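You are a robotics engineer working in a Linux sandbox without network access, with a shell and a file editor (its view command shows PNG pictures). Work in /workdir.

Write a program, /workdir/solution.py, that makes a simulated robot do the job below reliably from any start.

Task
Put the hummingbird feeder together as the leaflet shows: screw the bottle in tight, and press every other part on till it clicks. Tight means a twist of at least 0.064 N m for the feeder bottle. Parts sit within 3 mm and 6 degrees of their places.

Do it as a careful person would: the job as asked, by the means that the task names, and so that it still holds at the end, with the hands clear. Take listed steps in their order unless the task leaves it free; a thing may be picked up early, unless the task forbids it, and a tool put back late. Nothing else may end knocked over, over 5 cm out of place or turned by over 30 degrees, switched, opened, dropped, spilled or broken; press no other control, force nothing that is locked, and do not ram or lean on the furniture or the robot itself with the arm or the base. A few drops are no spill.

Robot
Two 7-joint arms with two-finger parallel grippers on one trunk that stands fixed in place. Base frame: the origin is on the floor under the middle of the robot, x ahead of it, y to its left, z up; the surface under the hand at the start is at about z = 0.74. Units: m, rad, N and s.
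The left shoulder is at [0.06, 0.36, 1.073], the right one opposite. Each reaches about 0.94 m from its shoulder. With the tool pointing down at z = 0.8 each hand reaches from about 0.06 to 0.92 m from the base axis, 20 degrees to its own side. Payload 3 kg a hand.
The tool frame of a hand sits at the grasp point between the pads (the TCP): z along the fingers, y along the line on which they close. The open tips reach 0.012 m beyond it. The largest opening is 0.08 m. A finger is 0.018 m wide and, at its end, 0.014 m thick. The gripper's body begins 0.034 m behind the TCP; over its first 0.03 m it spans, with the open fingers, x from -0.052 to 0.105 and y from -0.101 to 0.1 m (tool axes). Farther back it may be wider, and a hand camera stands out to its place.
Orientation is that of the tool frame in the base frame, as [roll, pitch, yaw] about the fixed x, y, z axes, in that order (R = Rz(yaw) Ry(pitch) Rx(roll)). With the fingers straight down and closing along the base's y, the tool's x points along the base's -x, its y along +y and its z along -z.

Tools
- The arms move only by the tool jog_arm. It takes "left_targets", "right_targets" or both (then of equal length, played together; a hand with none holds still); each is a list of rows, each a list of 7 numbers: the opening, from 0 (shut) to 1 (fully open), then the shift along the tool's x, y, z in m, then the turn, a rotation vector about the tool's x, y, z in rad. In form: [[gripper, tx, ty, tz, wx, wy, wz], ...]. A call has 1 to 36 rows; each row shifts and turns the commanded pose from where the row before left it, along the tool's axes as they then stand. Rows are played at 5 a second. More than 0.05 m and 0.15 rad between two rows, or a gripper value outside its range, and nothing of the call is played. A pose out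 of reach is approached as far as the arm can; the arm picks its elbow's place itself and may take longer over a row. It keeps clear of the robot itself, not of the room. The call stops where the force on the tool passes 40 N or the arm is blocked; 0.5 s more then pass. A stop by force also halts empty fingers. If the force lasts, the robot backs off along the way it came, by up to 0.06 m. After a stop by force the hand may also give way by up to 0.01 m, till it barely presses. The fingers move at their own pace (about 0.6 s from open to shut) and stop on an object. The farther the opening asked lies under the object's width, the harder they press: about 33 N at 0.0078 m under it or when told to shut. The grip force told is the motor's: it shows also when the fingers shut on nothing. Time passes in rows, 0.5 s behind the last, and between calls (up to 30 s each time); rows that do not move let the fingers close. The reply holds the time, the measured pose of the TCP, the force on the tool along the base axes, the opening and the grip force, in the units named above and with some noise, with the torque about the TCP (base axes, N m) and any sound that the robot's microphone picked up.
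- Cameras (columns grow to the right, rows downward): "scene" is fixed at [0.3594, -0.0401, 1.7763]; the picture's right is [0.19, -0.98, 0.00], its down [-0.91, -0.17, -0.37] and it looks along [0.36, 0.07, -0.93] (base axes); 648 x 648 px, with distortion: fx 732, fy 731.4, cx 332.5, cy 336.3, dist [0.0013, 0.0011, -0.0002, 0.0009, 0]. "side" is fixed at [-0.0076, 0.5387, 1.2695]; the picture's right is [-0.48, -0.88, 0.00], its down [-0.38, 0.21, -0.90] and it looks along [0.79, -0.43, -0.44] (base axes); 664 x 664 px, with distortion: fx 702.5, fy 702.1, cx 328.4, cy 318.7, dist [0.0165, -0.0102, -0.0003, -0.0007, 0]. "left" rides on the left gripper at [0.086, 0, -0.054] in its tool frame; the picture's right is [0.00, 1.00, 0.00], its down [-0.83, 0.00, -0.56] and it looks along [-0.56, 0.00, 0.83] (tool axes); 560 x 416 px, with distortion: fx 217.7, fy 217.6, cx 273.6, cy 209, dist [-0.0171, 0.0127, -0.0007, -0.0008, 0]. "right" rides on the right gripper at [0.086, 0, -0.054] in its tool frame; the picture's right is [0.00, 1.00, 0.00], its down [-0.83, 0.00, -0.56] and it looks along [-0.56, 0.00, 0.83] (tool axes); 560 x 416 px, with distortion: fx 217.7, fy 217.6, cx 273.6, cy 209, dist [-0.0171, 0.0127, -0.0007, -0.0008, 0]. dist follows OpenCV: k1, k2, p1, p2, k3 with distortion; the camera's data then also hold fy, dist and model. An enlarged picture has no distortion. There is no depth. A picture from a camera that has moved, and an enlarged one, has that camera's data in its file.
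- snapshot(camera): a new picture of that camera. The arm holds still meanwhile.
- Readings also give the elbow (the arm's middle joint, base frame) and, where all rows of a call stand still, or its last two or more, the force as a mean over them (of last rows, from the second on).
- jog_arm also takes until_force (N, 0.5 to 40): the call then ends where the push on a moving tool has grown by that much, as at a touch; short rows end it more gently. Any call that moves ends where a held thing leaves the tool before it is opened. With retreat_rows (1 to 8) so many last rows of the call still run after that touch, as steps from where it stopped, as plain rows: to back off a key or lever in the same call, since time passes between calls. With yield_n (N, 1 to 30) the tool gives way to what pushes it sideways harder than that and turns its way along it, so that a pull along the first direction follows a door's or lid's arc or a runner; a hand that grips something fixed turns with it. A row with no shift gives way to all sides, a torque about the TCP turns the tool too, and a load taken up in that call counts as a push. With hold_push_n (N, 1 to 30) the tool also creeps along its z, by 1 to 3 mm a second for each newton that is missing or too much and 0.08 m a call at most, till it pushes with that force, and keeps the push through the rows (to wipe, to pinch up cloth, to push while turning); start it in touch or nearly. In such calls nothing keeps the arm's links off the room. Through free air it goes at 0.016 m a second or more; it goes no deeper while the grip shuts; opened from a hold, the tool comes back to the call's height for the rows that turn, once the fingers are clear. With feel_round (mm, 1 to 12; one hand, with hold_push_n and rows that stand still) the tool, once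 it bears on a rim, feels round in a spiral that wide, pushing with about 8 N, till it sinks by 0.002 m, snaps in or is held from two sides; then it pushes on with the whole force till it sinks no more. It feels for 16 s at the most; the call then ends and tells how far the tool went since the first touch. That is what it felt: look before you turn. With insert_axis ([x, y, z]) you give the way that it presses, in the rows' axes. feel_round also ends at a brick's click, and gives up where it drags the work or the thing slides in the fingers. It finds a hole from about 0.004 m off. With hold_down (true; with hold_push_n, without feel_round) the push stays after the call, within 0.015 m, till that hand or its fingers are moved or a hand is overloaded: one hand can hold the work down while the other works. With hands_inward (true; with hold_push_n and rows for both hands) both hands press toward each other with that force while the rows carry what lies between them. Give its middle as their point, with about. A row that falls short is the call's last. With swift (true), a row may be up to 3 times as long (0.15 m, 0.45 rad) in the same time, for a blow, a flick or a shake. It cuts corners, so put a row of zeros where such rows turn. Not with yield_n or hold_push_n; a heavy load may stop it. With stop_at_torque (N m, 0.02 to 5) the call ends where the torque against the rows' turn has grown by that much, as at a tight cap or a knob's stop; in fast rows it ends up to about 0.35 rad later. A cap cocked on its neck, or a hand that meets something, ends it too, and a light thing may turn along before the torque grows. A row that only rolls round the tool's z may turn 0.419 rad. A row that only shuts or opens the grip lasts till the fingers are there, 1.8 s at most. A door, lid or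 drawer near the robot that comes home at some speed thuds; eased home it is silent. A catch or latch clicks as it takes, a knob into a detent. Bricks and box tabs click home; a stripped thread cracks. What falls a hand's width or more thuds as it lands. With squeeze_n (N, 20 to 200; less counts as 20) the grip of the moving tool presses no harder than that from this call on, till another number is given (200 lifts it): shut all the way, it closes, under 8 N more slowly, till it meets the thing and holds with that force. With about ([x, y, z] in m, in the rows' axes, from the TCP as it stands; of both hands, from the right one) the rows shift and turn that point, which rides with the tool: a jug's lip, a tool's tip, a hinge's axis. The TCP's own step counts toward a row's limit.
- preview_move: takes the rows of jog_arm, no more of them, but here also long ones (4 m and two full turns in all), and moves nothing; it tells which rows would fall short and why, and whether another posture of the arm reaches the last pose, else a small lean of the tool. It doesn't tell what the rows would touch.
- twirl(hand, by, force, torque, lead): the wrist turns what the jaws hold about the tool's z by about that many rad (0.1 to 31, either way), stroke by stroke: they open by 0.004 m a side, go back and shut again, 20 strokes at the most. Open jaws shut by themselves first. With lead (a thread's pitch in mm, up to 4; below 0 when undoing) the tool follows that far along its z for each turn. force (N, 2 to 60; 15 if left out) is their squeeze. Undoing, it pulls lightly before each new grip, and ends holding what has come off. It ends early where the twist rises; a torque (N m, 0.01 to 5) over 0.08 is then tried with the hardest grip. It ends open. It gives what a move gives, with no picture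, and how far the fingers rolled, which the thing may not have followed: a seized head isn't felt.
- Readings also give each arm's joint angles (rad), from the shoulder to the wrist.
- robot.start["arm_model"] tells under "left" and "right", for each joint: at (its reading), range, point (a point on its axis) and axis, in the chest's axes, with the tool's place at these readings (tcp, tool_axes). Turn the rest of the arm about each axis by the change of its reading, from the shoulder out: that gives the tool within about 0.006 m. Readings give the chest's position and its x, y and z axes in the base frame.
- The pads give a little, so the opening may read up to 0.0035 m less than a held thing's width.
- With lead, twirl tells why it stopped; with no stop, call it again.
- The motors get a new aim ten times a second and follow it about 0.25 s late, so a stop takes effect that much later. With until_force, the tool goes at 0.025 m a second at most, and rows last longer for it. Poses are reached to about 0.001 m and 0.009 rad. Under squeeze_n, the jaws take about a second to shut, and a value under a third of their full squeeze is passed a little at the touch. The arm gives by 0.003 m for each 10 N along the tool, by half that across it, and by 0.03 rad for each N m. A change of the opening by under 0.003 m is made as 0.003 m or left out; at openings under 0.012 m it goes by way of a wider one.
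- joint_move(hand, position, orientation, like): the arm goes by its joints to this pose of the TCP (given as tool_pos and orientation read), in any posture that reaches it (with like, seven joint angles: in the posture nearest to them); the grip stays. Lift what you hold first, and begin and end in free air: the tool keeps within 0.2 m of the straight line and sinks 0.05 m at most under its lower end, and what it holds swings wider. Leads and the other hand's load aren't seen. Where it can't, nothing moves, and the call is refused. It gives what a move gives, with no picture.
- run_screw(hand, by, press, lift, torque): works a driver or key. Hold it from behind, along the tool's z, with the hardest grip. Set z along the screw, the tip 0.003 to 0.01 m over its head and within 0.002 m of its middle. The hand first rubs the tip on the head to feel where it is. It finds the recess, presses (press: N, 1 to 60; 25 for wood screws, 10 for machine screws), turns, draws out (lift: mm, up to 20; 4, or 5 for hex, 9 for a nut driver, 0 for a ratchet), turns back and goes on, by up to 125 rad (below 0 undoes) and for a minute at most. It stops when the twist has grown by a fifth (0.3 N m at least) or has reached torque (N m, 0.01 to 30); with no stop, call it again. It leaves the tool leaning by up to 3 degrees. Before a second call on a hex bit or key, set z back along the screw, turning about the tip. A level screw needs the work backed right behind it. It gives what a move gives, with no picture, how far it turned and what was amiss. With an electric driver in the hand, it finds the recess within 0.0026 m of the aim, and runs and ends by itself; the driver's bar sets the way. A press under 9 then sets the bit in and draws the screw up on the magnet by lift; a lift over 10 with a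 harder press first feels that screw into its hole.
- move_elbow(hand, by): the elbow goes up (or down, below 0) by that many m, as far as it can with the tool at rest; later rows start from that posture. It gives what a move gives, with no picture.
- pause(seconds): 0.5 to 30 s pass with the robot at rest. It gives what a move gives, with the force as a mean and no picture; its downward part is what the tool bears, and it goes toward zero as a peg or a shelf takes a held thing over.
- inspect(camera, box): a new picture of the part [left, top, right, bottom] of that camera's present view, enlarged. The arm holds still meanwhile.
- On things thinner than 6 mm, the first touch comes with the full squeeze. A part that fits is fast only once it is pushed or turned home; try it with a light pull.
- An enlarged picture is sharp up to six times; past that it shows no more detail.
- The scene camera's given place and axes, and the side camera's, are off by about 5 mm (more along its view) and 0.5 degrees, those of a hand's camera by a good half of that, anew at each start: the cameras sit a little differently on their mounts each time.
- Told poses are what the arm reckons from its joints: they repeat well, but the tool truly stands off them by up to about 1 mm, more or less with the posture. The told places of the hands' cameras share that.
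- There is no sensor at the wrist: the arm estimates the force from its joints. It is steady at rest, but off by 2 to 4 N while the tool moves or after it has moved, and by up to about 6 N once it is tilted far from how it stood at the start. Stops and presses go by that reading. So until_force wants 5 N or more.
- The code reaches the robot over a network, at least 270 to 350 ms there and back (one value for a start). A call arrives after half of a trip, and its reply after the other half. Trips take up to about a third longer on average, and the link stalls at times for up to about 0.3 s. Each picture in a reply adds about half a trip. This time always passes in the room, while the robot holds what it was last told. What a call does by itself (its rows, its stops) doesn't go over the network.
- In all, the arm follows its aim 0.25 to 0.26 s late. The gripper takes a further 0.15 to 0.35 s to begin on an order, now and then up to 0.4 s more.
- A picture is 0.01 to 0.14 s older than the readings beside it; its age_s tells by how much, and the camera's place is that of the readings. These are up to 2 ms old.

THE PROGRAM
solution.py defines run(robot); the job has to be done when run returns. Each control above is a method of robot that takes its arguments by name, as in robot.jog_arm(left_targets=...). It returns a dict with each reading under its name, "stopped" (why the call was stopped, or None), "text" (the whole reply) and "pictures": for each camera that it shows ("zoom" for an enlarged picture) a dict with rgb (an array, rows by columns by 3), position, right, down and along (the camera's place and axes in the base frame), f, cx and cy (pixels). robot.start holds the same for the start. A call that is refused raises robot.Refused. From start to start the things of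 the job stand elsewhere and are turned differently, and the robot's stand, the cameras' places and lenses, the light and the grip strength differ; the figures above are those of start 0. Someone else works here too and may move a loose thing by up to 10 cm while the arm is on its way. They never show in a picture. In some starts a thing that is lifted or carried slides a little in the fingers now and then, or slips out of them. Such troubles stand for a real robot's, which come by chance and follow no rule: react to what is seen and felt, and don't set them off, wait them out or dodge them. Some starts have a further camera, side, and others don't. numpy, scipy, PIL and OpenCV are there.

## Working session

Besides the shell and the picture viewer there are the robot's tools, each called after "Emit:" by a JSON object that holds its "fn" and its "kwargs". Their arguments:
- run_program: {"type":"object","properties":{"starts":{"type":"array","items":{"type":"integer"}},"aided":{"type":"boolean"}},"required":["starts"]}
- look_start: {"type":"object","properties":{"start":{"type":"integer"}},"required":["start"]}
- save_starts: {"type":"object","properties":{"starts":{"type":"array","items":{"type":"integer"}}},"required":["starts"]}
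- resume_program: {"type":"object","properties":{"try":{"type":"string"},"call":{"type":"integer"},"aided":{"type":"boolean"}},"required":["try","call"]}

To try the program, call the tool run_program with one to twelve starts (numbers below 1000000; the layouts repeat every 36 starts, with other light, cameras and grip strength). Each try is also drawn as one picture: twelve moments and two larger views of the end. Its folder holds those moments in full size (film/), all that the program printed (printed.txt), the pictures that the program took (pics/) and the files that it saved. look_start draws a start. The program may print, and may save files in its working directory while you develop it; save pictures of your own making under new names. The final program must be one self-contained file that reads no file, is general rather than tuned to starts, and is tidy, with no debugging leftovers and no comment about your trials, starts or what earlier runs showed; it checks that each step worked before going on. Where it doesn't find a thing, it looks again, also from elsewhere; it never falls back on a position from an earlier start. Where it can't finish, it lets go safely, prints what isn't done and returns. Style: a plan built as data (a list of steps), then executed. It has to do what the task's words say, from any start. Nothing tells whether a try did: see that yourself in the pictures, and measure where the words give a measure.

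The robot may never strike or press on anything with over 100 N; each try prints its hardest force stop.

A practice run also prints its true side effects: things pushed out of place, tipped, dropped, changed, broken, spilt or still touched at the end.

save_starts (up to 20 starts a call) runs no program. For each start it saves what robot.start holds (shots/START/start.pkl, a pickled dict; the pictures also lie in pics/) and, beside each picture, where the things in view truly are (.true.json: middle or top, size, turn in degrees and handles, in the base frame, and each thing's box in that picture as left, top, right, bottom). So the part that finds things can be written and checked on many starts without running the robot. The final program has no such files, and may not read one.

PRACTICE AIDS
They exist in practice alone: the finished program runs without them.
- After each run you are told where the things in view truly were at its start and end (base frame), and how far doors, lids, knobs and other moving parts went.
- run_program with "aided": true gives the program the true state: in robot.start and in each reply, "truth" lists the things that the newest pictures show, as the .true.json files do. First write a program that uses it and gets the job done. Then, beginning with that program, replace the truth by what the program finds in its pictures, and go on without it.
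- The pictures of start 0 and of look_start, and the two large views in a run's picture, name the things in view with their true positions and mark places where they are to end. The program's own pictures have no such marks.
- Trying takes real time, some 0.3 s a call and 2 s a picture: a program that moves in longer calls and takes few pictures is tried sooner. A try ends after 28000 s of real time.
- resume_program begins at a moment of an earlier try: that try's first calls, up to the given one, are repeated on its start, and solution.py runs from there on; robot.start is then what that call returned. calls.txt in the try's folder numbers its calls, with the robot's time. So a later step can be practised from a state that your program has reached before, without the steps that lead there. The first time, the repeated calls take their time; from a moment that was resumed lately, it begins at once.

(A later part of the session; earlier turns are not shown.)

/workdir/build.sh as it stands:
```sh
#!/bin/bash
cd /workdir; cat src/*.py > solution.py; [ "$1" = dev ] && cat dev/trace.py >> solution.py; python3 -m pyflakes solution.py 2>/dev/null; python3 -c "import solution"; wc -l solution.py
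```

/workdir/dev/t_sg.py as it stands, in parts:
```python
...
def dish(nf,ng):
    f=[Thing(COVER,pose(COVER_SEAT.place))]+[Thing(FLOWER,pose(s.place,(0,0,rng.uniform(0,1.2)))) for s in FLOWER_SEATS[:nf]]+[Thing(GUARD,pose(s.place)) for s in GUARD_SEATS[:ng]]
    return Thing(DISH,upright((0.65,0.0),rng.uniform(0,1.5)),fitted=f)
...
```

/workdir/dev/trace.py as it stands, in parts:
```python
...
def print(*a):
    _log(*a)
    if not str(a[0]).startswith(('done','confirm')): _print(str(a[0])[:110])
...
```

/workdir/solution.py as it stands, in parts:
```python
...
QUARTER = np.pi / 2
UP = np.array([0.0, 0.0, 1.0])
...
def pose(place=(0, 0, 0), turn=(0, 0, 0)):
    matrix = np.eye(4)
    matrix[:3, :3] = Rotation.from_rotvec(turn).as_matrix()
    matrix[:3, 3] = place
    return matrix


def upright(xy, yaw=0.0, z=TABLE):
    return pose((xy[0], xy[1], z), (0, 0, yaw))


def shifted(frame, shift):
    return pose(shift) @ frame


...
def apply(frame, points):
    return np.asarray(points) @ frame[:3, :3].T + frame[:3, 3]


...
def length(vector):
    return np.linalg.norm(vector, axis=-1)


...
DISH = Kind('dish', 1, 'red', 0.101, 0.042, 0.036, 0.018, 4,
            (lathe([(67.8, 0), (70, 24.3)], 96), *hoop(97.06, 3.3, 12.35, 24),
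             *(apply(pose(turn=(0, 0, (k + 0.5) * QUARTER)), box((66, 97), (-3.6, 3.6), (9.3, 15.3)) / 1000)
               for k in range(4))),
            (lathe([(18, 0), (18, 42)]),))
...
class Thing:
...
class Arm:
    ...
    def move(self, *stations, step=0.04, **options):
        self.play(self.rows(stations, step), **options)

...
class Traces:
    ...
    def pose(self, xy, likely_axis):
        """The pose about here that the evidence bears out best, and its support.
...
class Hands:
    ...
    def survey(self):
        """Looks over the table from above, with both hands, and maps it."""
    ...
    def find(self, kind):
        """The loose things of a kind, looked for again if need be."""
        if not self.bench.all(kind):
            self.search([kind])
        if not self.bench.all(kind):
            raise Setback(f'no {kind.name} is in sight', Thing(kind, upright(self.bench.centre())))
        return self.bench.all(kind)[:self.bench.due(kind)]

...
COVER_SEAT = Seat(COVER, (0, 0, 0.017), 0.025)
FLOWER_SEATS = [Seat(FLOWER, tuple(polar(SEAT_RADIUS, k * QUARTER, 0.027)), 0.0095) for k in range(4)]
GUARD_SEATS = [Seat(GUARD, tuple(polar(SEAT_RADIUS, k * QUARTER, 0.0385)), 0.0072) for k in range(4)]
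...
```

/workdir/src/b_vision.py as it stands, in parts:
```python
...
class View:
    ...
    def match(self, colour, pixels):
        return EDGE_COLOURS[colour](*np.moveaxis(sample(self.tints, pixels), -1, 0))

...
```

Emit:
{"fn": "run_program", "kwargs": {"starts": [137,130,65,173,120,122], "aided": true}}

```text
start 137: the program ran to its end; ended at 850 s after 455 calls; force stops 0; side effects: none; picture: runs/045_start137/film.png
truly, at the start (base frame, m): nectar dish middle [0.751, 0.143, 0.761], turned -15.0 degrees; feeder cover middle [0.809, 0.375, 0.752], turned -79.0 degrees; feeder flower middle [0.556, 0.067, 0.749], turned -36.0 degrees; bee guard middle [0.589, -0.003, 0.748], turned 50.0 degrees; feeder flower middle [0.595, 0.518, 0.749], turned 47.0 degrees; bee guard middle [0.623, -0.256, 0.748], turned -139.0 degrees; feeder flower middle [0.56, 0.202, 0.749], turned 157.0 degrees; bee guard middle [0.864, -0.129, 0.748], turned -108.0 degrees; feeder flower middle [0.581, 0.406, 0.749], turned -54.0 degrees; bee guard middle [0.74, -0.257, 0.748], turned -33.0 degrees; feeder bottle middle [0.688, -0.273, 0.768], turned -75.0 degrees; hanger cap middle [0.827, -0.216, 0.76], turned -116.0 degrees; draining peg middle [0.772, -0.079, 0.761], turned -90.0 degrees
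truly, at the end (base frame, m): nectar dish middle [0.642, 0.007, 0.761], turned -61.0 degrees; feeder cover middle [0.642, 0.007, 0.77], turned -151.0 degrees; feeder flower middle [0.686, 0.032, 0.776], turned 155.0 degrees; bee guard middle [0.667, -0.036, 0.787], turned 1.0 degrees; feeder flower middle [0.598, -0.017, 0.776], turned -63.0 degrees; bee guard middle [0.686, 0.032, 0.787], turned -121.0 degrees; feeder flower middle [0.667, -0.036, 0.776], turned 151.0 degrees; bee guard middle [0.618, 0.051, 0.787], turned 179.0 degrees; feeder flower middle [0.618, 0.051, 0.776], turned -60.0 degrees; bee guard middle [0.598, -0.017, 0.787], turned -60.0 degrees; feeder bottle middle [0.642, 0.007, 0.843], turned -121.0 degrees; hanger cap middle [0.642, 0.007, 0.929], turned -61.0 degrees
the feeder is together

start 130: the program ran to its end; ended at 769 s after 415 calls; force stops 0; side effects: none; picture: runs/045_start130/film.png
truly, at the start (base frame, m): nectar dish middle [0.776, -0.01, 0.761], turned -32.0 degrees; feeder cover middle [0.85, 0.24, 0.752], turned 179.0 degrees; feeder flower middle [0.74, 0.288, 0.749], turned -100.0 degrees; bee guard middle [0.546, -0.169, 0.748], turned 55.0 degrees; feeder flower middle [0.605, 0.141, 0.749], turned -1.0 degrees; bee guard middle [0.577, -0.085, 0.748], turned -167.0 degrees; feeder flower middle [0.692, 0.385, 0.749], turned 118.0 degrees; bee guard middle [0.65, -0.422, 0.748], turned -134.0 degrees; feeder flower middle [0.634, 0.216, 0.749], turned -124.0 degrees; bee guard middle [0.721, -0.385, 0.748], turned -121.0 degrees; feeder bottle middle [0.551, -0.128, 0.767], turned 48.0 degrees; hanger cap middle [0.659, -0.26, 0.76], turned 71.0 degrees; draining peg middle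 [0.772, -0.229, 0.761], turned -90.0 degrees
truly, at the end (base frame, m): nectar dish middle [0.676, -0.004, 0.761], turned -88.0 degrees; feeder cover middle [0.676, -0.004, 0.77], turned 93.0 degrees; feeder flower middle [0.626, -0.006, 0.776], turned -87.0 degrees; bee guard middle [0.626, -0.006, 0.787], turned 32.0 degrees; feeder flower middle [0.726, -0.002, 0.776], turned -87.0 degrees; bee guard middle [0.674, 0.046, 0.787], turned -118.0 degrees; feeder flower middle [0.678, -0.054, 0.776], turned 57.0 degrees; bee guard middle [0.726, -0.002, 0.787], turned -150.0 degrees; feeder flower middle [0.674, 0.046, 0.776], turned -88.0 degrees; bee guard middle [0.678, -0.054, 0.787], turned 153.0 degrees; feeder bottle middle [0.676, -0.004, 0.843], turned -107.0 degrees; hanger cap middle [0.676, -0.004, 0.929], turned 95.0 degrees; draining peg middle [0.772, -0.229, 0.761], turned -90.0 degrees
the feeder is together

start 65: the program ran to its end; ended at 858 s after 450 calls; force stops 0; side effects: none; picture: runs/045_start65/film.png
truly, at the start (base frame, m): nectar dish middle [0.751, 0.143, 0.761], turned -15.0 degrees; feeder cover middle [0.809, 0.375, 0.752], turned -79.0 degrees; feeder flower middle [0.556, 0.067, 0.749], turned -36.0 degrees; bee guard middle [0.589, -0.003, 0.748], turned 50.0 degrees; feeder flower middle [0.595, 0.518, 0.749], turned 47.0 degrees; bee guard middle [0.623, -0.256, 0.748], turned -139.0 degrees; feeder flower middle [0.56, 0.202, 0.749], turned 157.0 degrees; bee guard middle [0.864, -0.129, 0.748], turned -108.0 degrees; feeder flower middle [0.581, 0.406, 0.749], turned -54.0 degrees; bee guard middle [0.74, -0.257, 0.748], turned -33.0 degrees; feeder bottle middle [0.688, -0.273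, 0.768], turned -75.0 degrees; hanger cap middle [0.827, -0.216, 0.76], turned -116.0 degrees; draining peg middle [0.772, -0.079, 0.761], turned -90.0 degrees
truly, at the end (base frame, m): nectar dish middle [0.635, 0.013, 0.761], turned -61.0 degrees; feeder cover middle [0.635, 0.013, 0.77], turned -151.0 degrees; feeder flower middle [0.679, 0.037, 0.776], turned 155.0 degrees; bee guard middle [0.659, -0.031, 0.787], turned -1.0 degrees; feeder flower middle [0.591, -0.012, 0.776], turned -128.0 degrees; bee guard middle [0.679, 0.037, 0.787], turned -120.0 degrees; feeder flower middle [0.659, -0.031, 0.776], turned 153.0 degrees; bee guard middle [0.591, -0.012, 0.787], turned -124.0 degrees; feeder flower middle [0.611, 0.056, 0.776], turned -60.0 degrees; bee guard middle [0.611, 0.056, 0.787], turned -60.0 degrees; feeder bottle middle [0.635, 0.013, 0.843], turned -120.0 degrees; hanger cap middle [0.635, 0.013, 0.929], turned -61.0 degrees
the feeder is together

start 173: the program ran to its end; ended at 839 s after 437 calls; force stops 0; side effects: none; picture: runs/045_start173/film.png
truly, at the start (base frame, m): nectar dish middle [0.751, 0.143, 0.761], turned -15.0 degrees; feeder cover middle [0.809, 0.375, 0.752], turned -79.0 degrees; feeder flower middle [0.556, 0.067, 0.749], turned -36.0 degrees; bee guard middle [0.589, -0.003, 0.748], turned 50.0 degrees; feeder flower middle [0.595, 0.517, 0.749], turned 47.0 degrees; bee guard middle [0.623, -0.256, 0.748], turned -139.0 degrees; feeder flower middle [0.56, 0.202, 0.749], turned 157.0 degrees; bee guard middle [0.864, -0.129, 0.748], turned -108.0 degrees; feeder flower middle [0.581, 0.406, 0.749], turned -54.0 degrees; bee guard middle [0.74, -0.257, 0.748], turned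 -33.0 degrees; feeder bottle middle [0.688, -0.274, 0.768], turned -75.0 degrees; hanger cap middle [0.827, -0.217, 0.76], turned -116.0 degrees; draining peg middle [0.772, -0.079, 0.761], turned -90.0 degrees
truly, at the end (base frame, m): nectar dish middle [0.608, -0.058, 0.761], turned -65.0 degrees; feeder cover middle [0.608, -0.058, 0.77], turned -155.0 degrees; feeder flower middle [0.63, -0.103, 0.776], turned 9.0 degrees; bee guard middle [0.63, -0.103, 0.787], turned 56.0 degrees; feeder flower middle [0.563, -0.079, 0.776], turned -67.0 degrees; bee guard middle [0.653, -0.036, 0.787], turned -124.0 degrees; feeder flower middle [0.653, -0.036, 0.776], turned 8.0 degrees; bee guard middle [0.587, -0.013, 0.787], turned 174.0 degrees; feeder flower middle [0.587, -0.013, 0.776], turned -65.0 degrees; bee guard middle [0.563, -0.079, 0.787], turned -63.0 degrees; feeder bottle middle [0.608, -0.058, 0.843], turned -124.0 degrees; hanger cap middle [0.608, -0.058, 0.929], turned -64.0 degrees
the feeder is together

start 120: the program ran to its end; ended at 782 s after 398 calls; force stops 0; side effects: none; picture: runs/045_start120/film.png
truly, at the start (base frame, m): nectar dish middle [0.588, -0.406, 0.761], turned -137.0 degrees; feeder cover middle [0.852, -0.345, 0.752], turned 144.0 degrees; feeder flower middle [0.732, -0.166, 0.749], turned -93.0 degrees; bee guard middle [0.481, -0.298, 0.748], turned -58.0 degrees; feeder flower middle [0.643, -0.243, 0.749], turned 57.0 degrees; bee guard middle [0.545, -0.736, 0.748], turned -164.0 degrees; feeder flower middle [0.588, -0.178, 0.749], turned 55.0 degrees; bee guard middle [0.653, -0.576, 0.748], turned -59.0 degrees; feeder flower middle [0.724, -0.088, 0.749], turned 138.0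 degrees; bee guard middle [0.265, -0.609, 0.748], turned 173.0 degrees; feeder bottle middle [0.432, -0.477, 0.768], turned 95.0 degrees; hanger cap middle [0.282, -0.548, 0.76], turned 63.0 degrees; draining peg middle [0.468, -0.585, 0.761], turned -137.0 degrees
truly, at the end (base frame, m): nectar dish middle [0.597, -0.405, 0.761], turned -176.0 degrees; feeder cover middle [0.597, -0.405, 0.77], turned 4.0 degrees; feeder flower middle [0.601, -0.455, 0.776], turned -69.0 degrees; bee guard middle [0.647, -0.401, 0.787], turned -176.0 degrees; feeder flower middle [0.647, -0.401, 0.776], turned 71.0 degrees; bee guard middle [0.547, -0.408, 0.787], turned 124.0 degrees; feeder flower middle [0.594, -0.355, 0.776], turned -67.0 degrees; bee guard middle [0.594, -0.355, 0.787], turned -56.0 degrees; feeder flower middle [0.547, -0.408, 0.776], turned 148.0 degrees; bee guard middle [0.601, -0.455, 0.787], turned -175.0 degrees; feeder bottle middle [0.597, -0.405, 0.843], turned -146.0 degrees; hanger cap middle [0.597, -0.405, 0.929], turned 2.0 degrees; draining peg middle [0.468, -0.584, 0.761], turned -137.0 degrees
the feeder is together

start 122: the program ran to its end; ended at 917 s after 473 calls; force stops 0; side effects: none; picture: runs/045_start122/film.png
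truly, at the start (base frame, m): nectar dish middle [0.704, 0.183, 0.761], turned 179.0 degrees; feeder cover middle [0.749, 0.489, 0.752], turned -103.0 degrees; feeder flower middle [0.758, 0.345, 0.749], turned 139.0 degrees; bee guard middle [0.784, 0.016, 0.748], turned -50.0 degrees; feeder flower middle [0.589, 0.332, 0.749], turned 5.0 degrees; bee guard middle [0.67, 0.028, 0.748], turned 127.0 degrees; feeder flower middle [0.549, 0.392, 0.749], turned 148.0 degrees; bee guard middle [0.73, -0.025, 0.748], turned -23.0 degrees; feeder flower middle [0.582, 0.472, 0.749], turned 115.0 degrees; bee guard middle [0.809, -0.187, 0.748], turned 160.0 degrees; feeder bottle middle [0.711, -0.144, 0.768], turned -63.0 degrees; hanger cap middle [0.565, -0.123, 0.76], turned -55.0 degrees; draining peg middle [0.802, -0.1, 0.761], turned -92.0 degrees
truly, at the end (base frame, m): nectar dish middle [0.638, 0.047, 0.761], turned 135.0 degrees; feeder cover middle [0.638, 0.047, 0.77], turned -135.0 degrees; feeder flower middle [0.673, 0.012, 0.776], turned 98.0 degrees; bee guard middle [0.603, 0.083, 0.787], turned -43.0 degrees; feeder flower middle [0.673, 0.083, 0.776], turned -116.0 degrees; bee guard middle [0.673, 0.012, 0.787], turned 172.0 degrees; feeder flower middle [0.603, 0.083, 0.776], turned 30.0 degrees; bee guard middle [0.603, 0.012, 0.787], turned 15.0 degrees; feeder flower middle [0.603, 0.012, 0.776], turned 103.0 degrees; bee guard middle [0.673, 0.083, 0.787], turned 77.0 degrees; feeder bottle middle [0.638, 0.047, 0.843], turned -135.0 degrees; hanger cap middle [0.638, 0.047, 0.929], turned -47.0 degrees
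setback (set the dish where both hands can work): the fingers did not close on the bee guard
setback (press flower 4 on): the flower slipped out of the fingers
the feeder is together
```

```bash
cd /workdir && for r in runs/045_*; do echo $r $(tail -1 $r/log.txt) leant=$(grep -c leant $r/log.txt); done
cat > dev/resume137.py <<'E'


# ---- resume with cover, flowers and three guards on (development only)
_r2=run
def make_plan(_mp=make_plan):
    def begin(job):
        job.bench.fitted+= [Thing(s.kind,pose(s.place)) for s in (COVER_SEAT,*FLOWER_SEATS,*GUARD_SEATS[:3])]
        for arm in job.arms: arm.move(shifted(arm.tool,max(0,1.03-arm.tool[2,3])*UP))
        job.survey(); dish=job.find(DISH)[0]; job.bench.site=dish.xy
        dish.pose=min((upright(dish.xy,dish.yaw+k*QUARTER) for k in range(4)),key=lambda f:length(apply(f,GUARD_SEATS[3].place)[:2]-(0.623,-0.039)))
    return [('begin',begin)]+_mp()[10:]
def run(robot):
    class R:
        Refused=robot.Refused
        start=dict(robot.start,arm_model={h:{'point':[None,(0.06,0.36*s,0)]} for h,s in (('left',1),('right',-1))},pictures={h:robot.snapshot(camera=h)['pictures'][h] for h in('left','right')})
        def __getattr__(s,k): return getattr(robot,k)
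    _r2(R())
E
./build.sh dev && cat dev/resume137.py >> solution.py
```

```text
runs/045_start120 [782s #398] end; real 897 elbow -0.504 202 leant=0
runs/045_start122 [917s #473] end; real 991 elbow -0.3941 451 leant=0
runs/045_start130 [769s #415] end; real 871 elbow -0.3879 190 leant=0
runs/045_start137 [850s #455] end; real 951 elbow -0.3981 203 leant=0
runs/045_start173 [838s #437] end; real 962 elbow -0.4079 208 leant=0
runs/045_start65 [858s #450] end; real 954 elbow -0.3999 201 leant=0
2072 solution.py
```

Emit:
{"fn": "resume_program", "kwargs": {"try": "041_start137", "call": 280, "aided": true}}

```text
start 137: the program ran to its end; ended at 959 s after 233 calls; force stops 0; side effects: none; picture: runs/046_start137/film.png
truly, at the start (base frame, m): nectar dish middle [0.751, 0.143, 0.761], turned -15.0 degrees; feeder cover middle [0.809, 0.375, 0.752], turned -79.0 degrees; feeder flower middle [0.556, 0.067, 0.749], turned -36.0 degrees; bee guard middle [0.589, -0.003, 0.748], turned 50.0 degrees; feeder flower middle [0.595, 0.518, 0.749], turned 47.0 degrees; bee guard middle [0.623, -0.256, 0.748], turned -139.0 degrees; feeder flower middle [0.56, 0.202, 0.749], turned 157.0 degrees; bee guard middle [0.864, -0.129, 0.748], turned -108.0 degrees; feeder flower middle [0.581, 0.406, 0.749], turned -54.0 degrees; bee guard middle [0.74, -0.257, 0.748], turned -33.0 degrees; feeder bottle middle [0.688, -0.273, 0.768], turned -75.0 degrees; hanger cap middle [0.827, -0.216, 0.76], turned -116.0 degrees; draining peg middle [0.772, -0.079, 0.761], turned -90.0 degrees
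truly, at the end (base frame, m): nectar dish middle [0.643, 0.007, 0.761], turned -61.0 degrees; feeder cover middle [0.643, 0.007, 0.77], turned -151.0 degrees; feeder flower middle [0.686, 0.032, 0.776], turned 156.0 degrees; bee guard middle [0.667, -0.036, 0.787], turned 1.0 degrees; feeder flower middle [0.599, -0.017, 0.776], turned -131.0 degrees; bee guard middle [0.686, 0.032, 0.787], turned -120.0 degrees; feeder flower middle [0.667, -0.036, 0.776], turned 152.0 degrees; bee guard middle [0.618, 0.051, 0.787], turned 177.0 degrees; feeder flower middle [0.618, 0.051, 0.776], turned -60.0 degrees; bee guard middle [0.599, -0.017, 0.787], turned -61.0 degrees; feeder bottle middle [0.643, 0.007, 0.843], turned -120.0 degrees; hanger cap middle [0.643, 0.007, 0.929], turned -62.0 degrees
the feeder is together
```

```bash
cd /workdir && grep -c leant runs/046_start137/log.txt; grep "pick\| put \|setback" runs/046_start137/log.txt | cut -c1-100; for r in runs/046_start137 runs/045_start137 runs/045_start173 runs/045_start65; do echo $r; python - $r <<'E'
import re,sys,numpy as np
for l in open(sys.argv[1]+'/arm.txt'):
    m=re.match(r'(\d+) (\w+) (\w) \[(.*?)\] e \[(.*?)\] q \[(.*?)\]',l)
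    if m and m[3]=='r':
        e=np.array(m[5].split(),float)
        if e[1]<-0.375: print('  ',re.sub(' +',' ',l.strip()))
E
done
```

```text
0
[569s #26]  pick right bee guard [ 0.735  -0.2525]
[629s #56]  put bee guard [ 0.5803 -0.2898]
[629s #56]  pick right bee guard [ 0.5803 -0.2898]
[658s #75]  pick right hanger cap [ 0.8277 -0.2142]
[691s #93]  put hanger cap [ 0.5998 -0.3504]
[695s #96]  pick right bottle [ 0.6885 -0.2718]
[739s #116]  pick right bottle [ 0.7718 -0.0765]
[913s #207]  pick right hanger cap [ 0.5998 -0.3504]
runs/046_start137
   5 jog_ r [ 0.55 -0.38 1.08] e [ 0.09 -0.38 1.4 ] q [ 0.32 -0.19 -0.34 2.25 -0.07 1.07 0.02]
   16 jog_ r [ 0.55 -0.379 1.11 ] e [ 0.08 -0.38 1.4 ] q [ 0.31 -0.21 -0.33 2.19 -0.08 1.15 0.02]
   139 jog_ r [ 0.551 -0.38 1.08 ] e [ 0.09 -0.38 1.4 ] q [ 0.26 -0.18 -0.29 2.25 -0.07 1.07 0.01]
runs/045_start137
   38 jog_ r [ 0.552 -0.38 1.079] e [ 0.09 -0.4 1.4 ] q [ 0.56 -0.2 -0.57 2.24 -0.12 1.08 0.05]
   203 jog_ r [ 0.552 -0.38 1.109] e [ 0.08 -0.4 1.4 ] q [ 0.55 -0.23 -0.55 2.18 -0.13 1.16 0.06]
   382 jog_ r [ 0.549 -0.379 1.08 ] e [ 0.08 -0.38 1.4 ] q [ 0.27 -0.19 -0.29 2.25 -0.07 1.07 0.02]
   455 jog_ r [ 0.549 -0.38 1.08 ] e [ 0.08 -0.38 1.4 ] q [ 0.22 -0.18 -0.25 2.25 -0.05 1.08 0. ]
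runs/045_start173
   38 jog_ r [ 0.55 -0.381 1.079] e [ 0.09 -0.4 1.4 ] q [ 0.56 -0.21 -0.58 2.24 -0.13 1.08 0.05]
   110 jog_ r [ 0.55 -0.381 1.11 ] e [ 0.08 -0.4 1.4 ] q [ 0.56 -0.23 -0.56 2.19 -0.13 1.16 0.06]
   132 jog_ r [ 0.547 -0.38 1.079] e [ 0.08 -0.41 1.4 ] q [ 0.64 -0.23 -0.65 2.26 -0.16 1.08 0.09]
   208 jog_ r [ 0.548 -0.38 1.109] e [ 0.08 -0.41 1.4 ] q [ 0.63 -0.26 -0.62 2.2 -0.16 1.16 0.09]
runs/045_start65
   38 jog_ r [ 0.55 -0.38 1.081] e [ 0.08 -0.4 1.4 ] q [ 0.58 -0.21 -0.58 2.24 -0.13 1.09 0.06]
   201 jog_ r [ 0.549 -0.38 1.111] e [ 0.08 -0.4 1.4 ] q [ 0.56 -0.24 -0.56 2.19 -0.14 1.16 0.07]
   376 jog_ r [ 0.549 -0.38 1.08 ] e [ 0.08 -0.38 1.4 ] q [ 0.26 -0.19 -0.29 2.25 -0.06 1.07 0.01]
```

```bash
cd /workdir && ./build.sh && awk 'length>120' solution.py; grep -n "open(\|pickle\|truth\|imwrite\|resume" solution.py; cp solution.py dev/final_v4.py
```

```text
1987 solution.py
```

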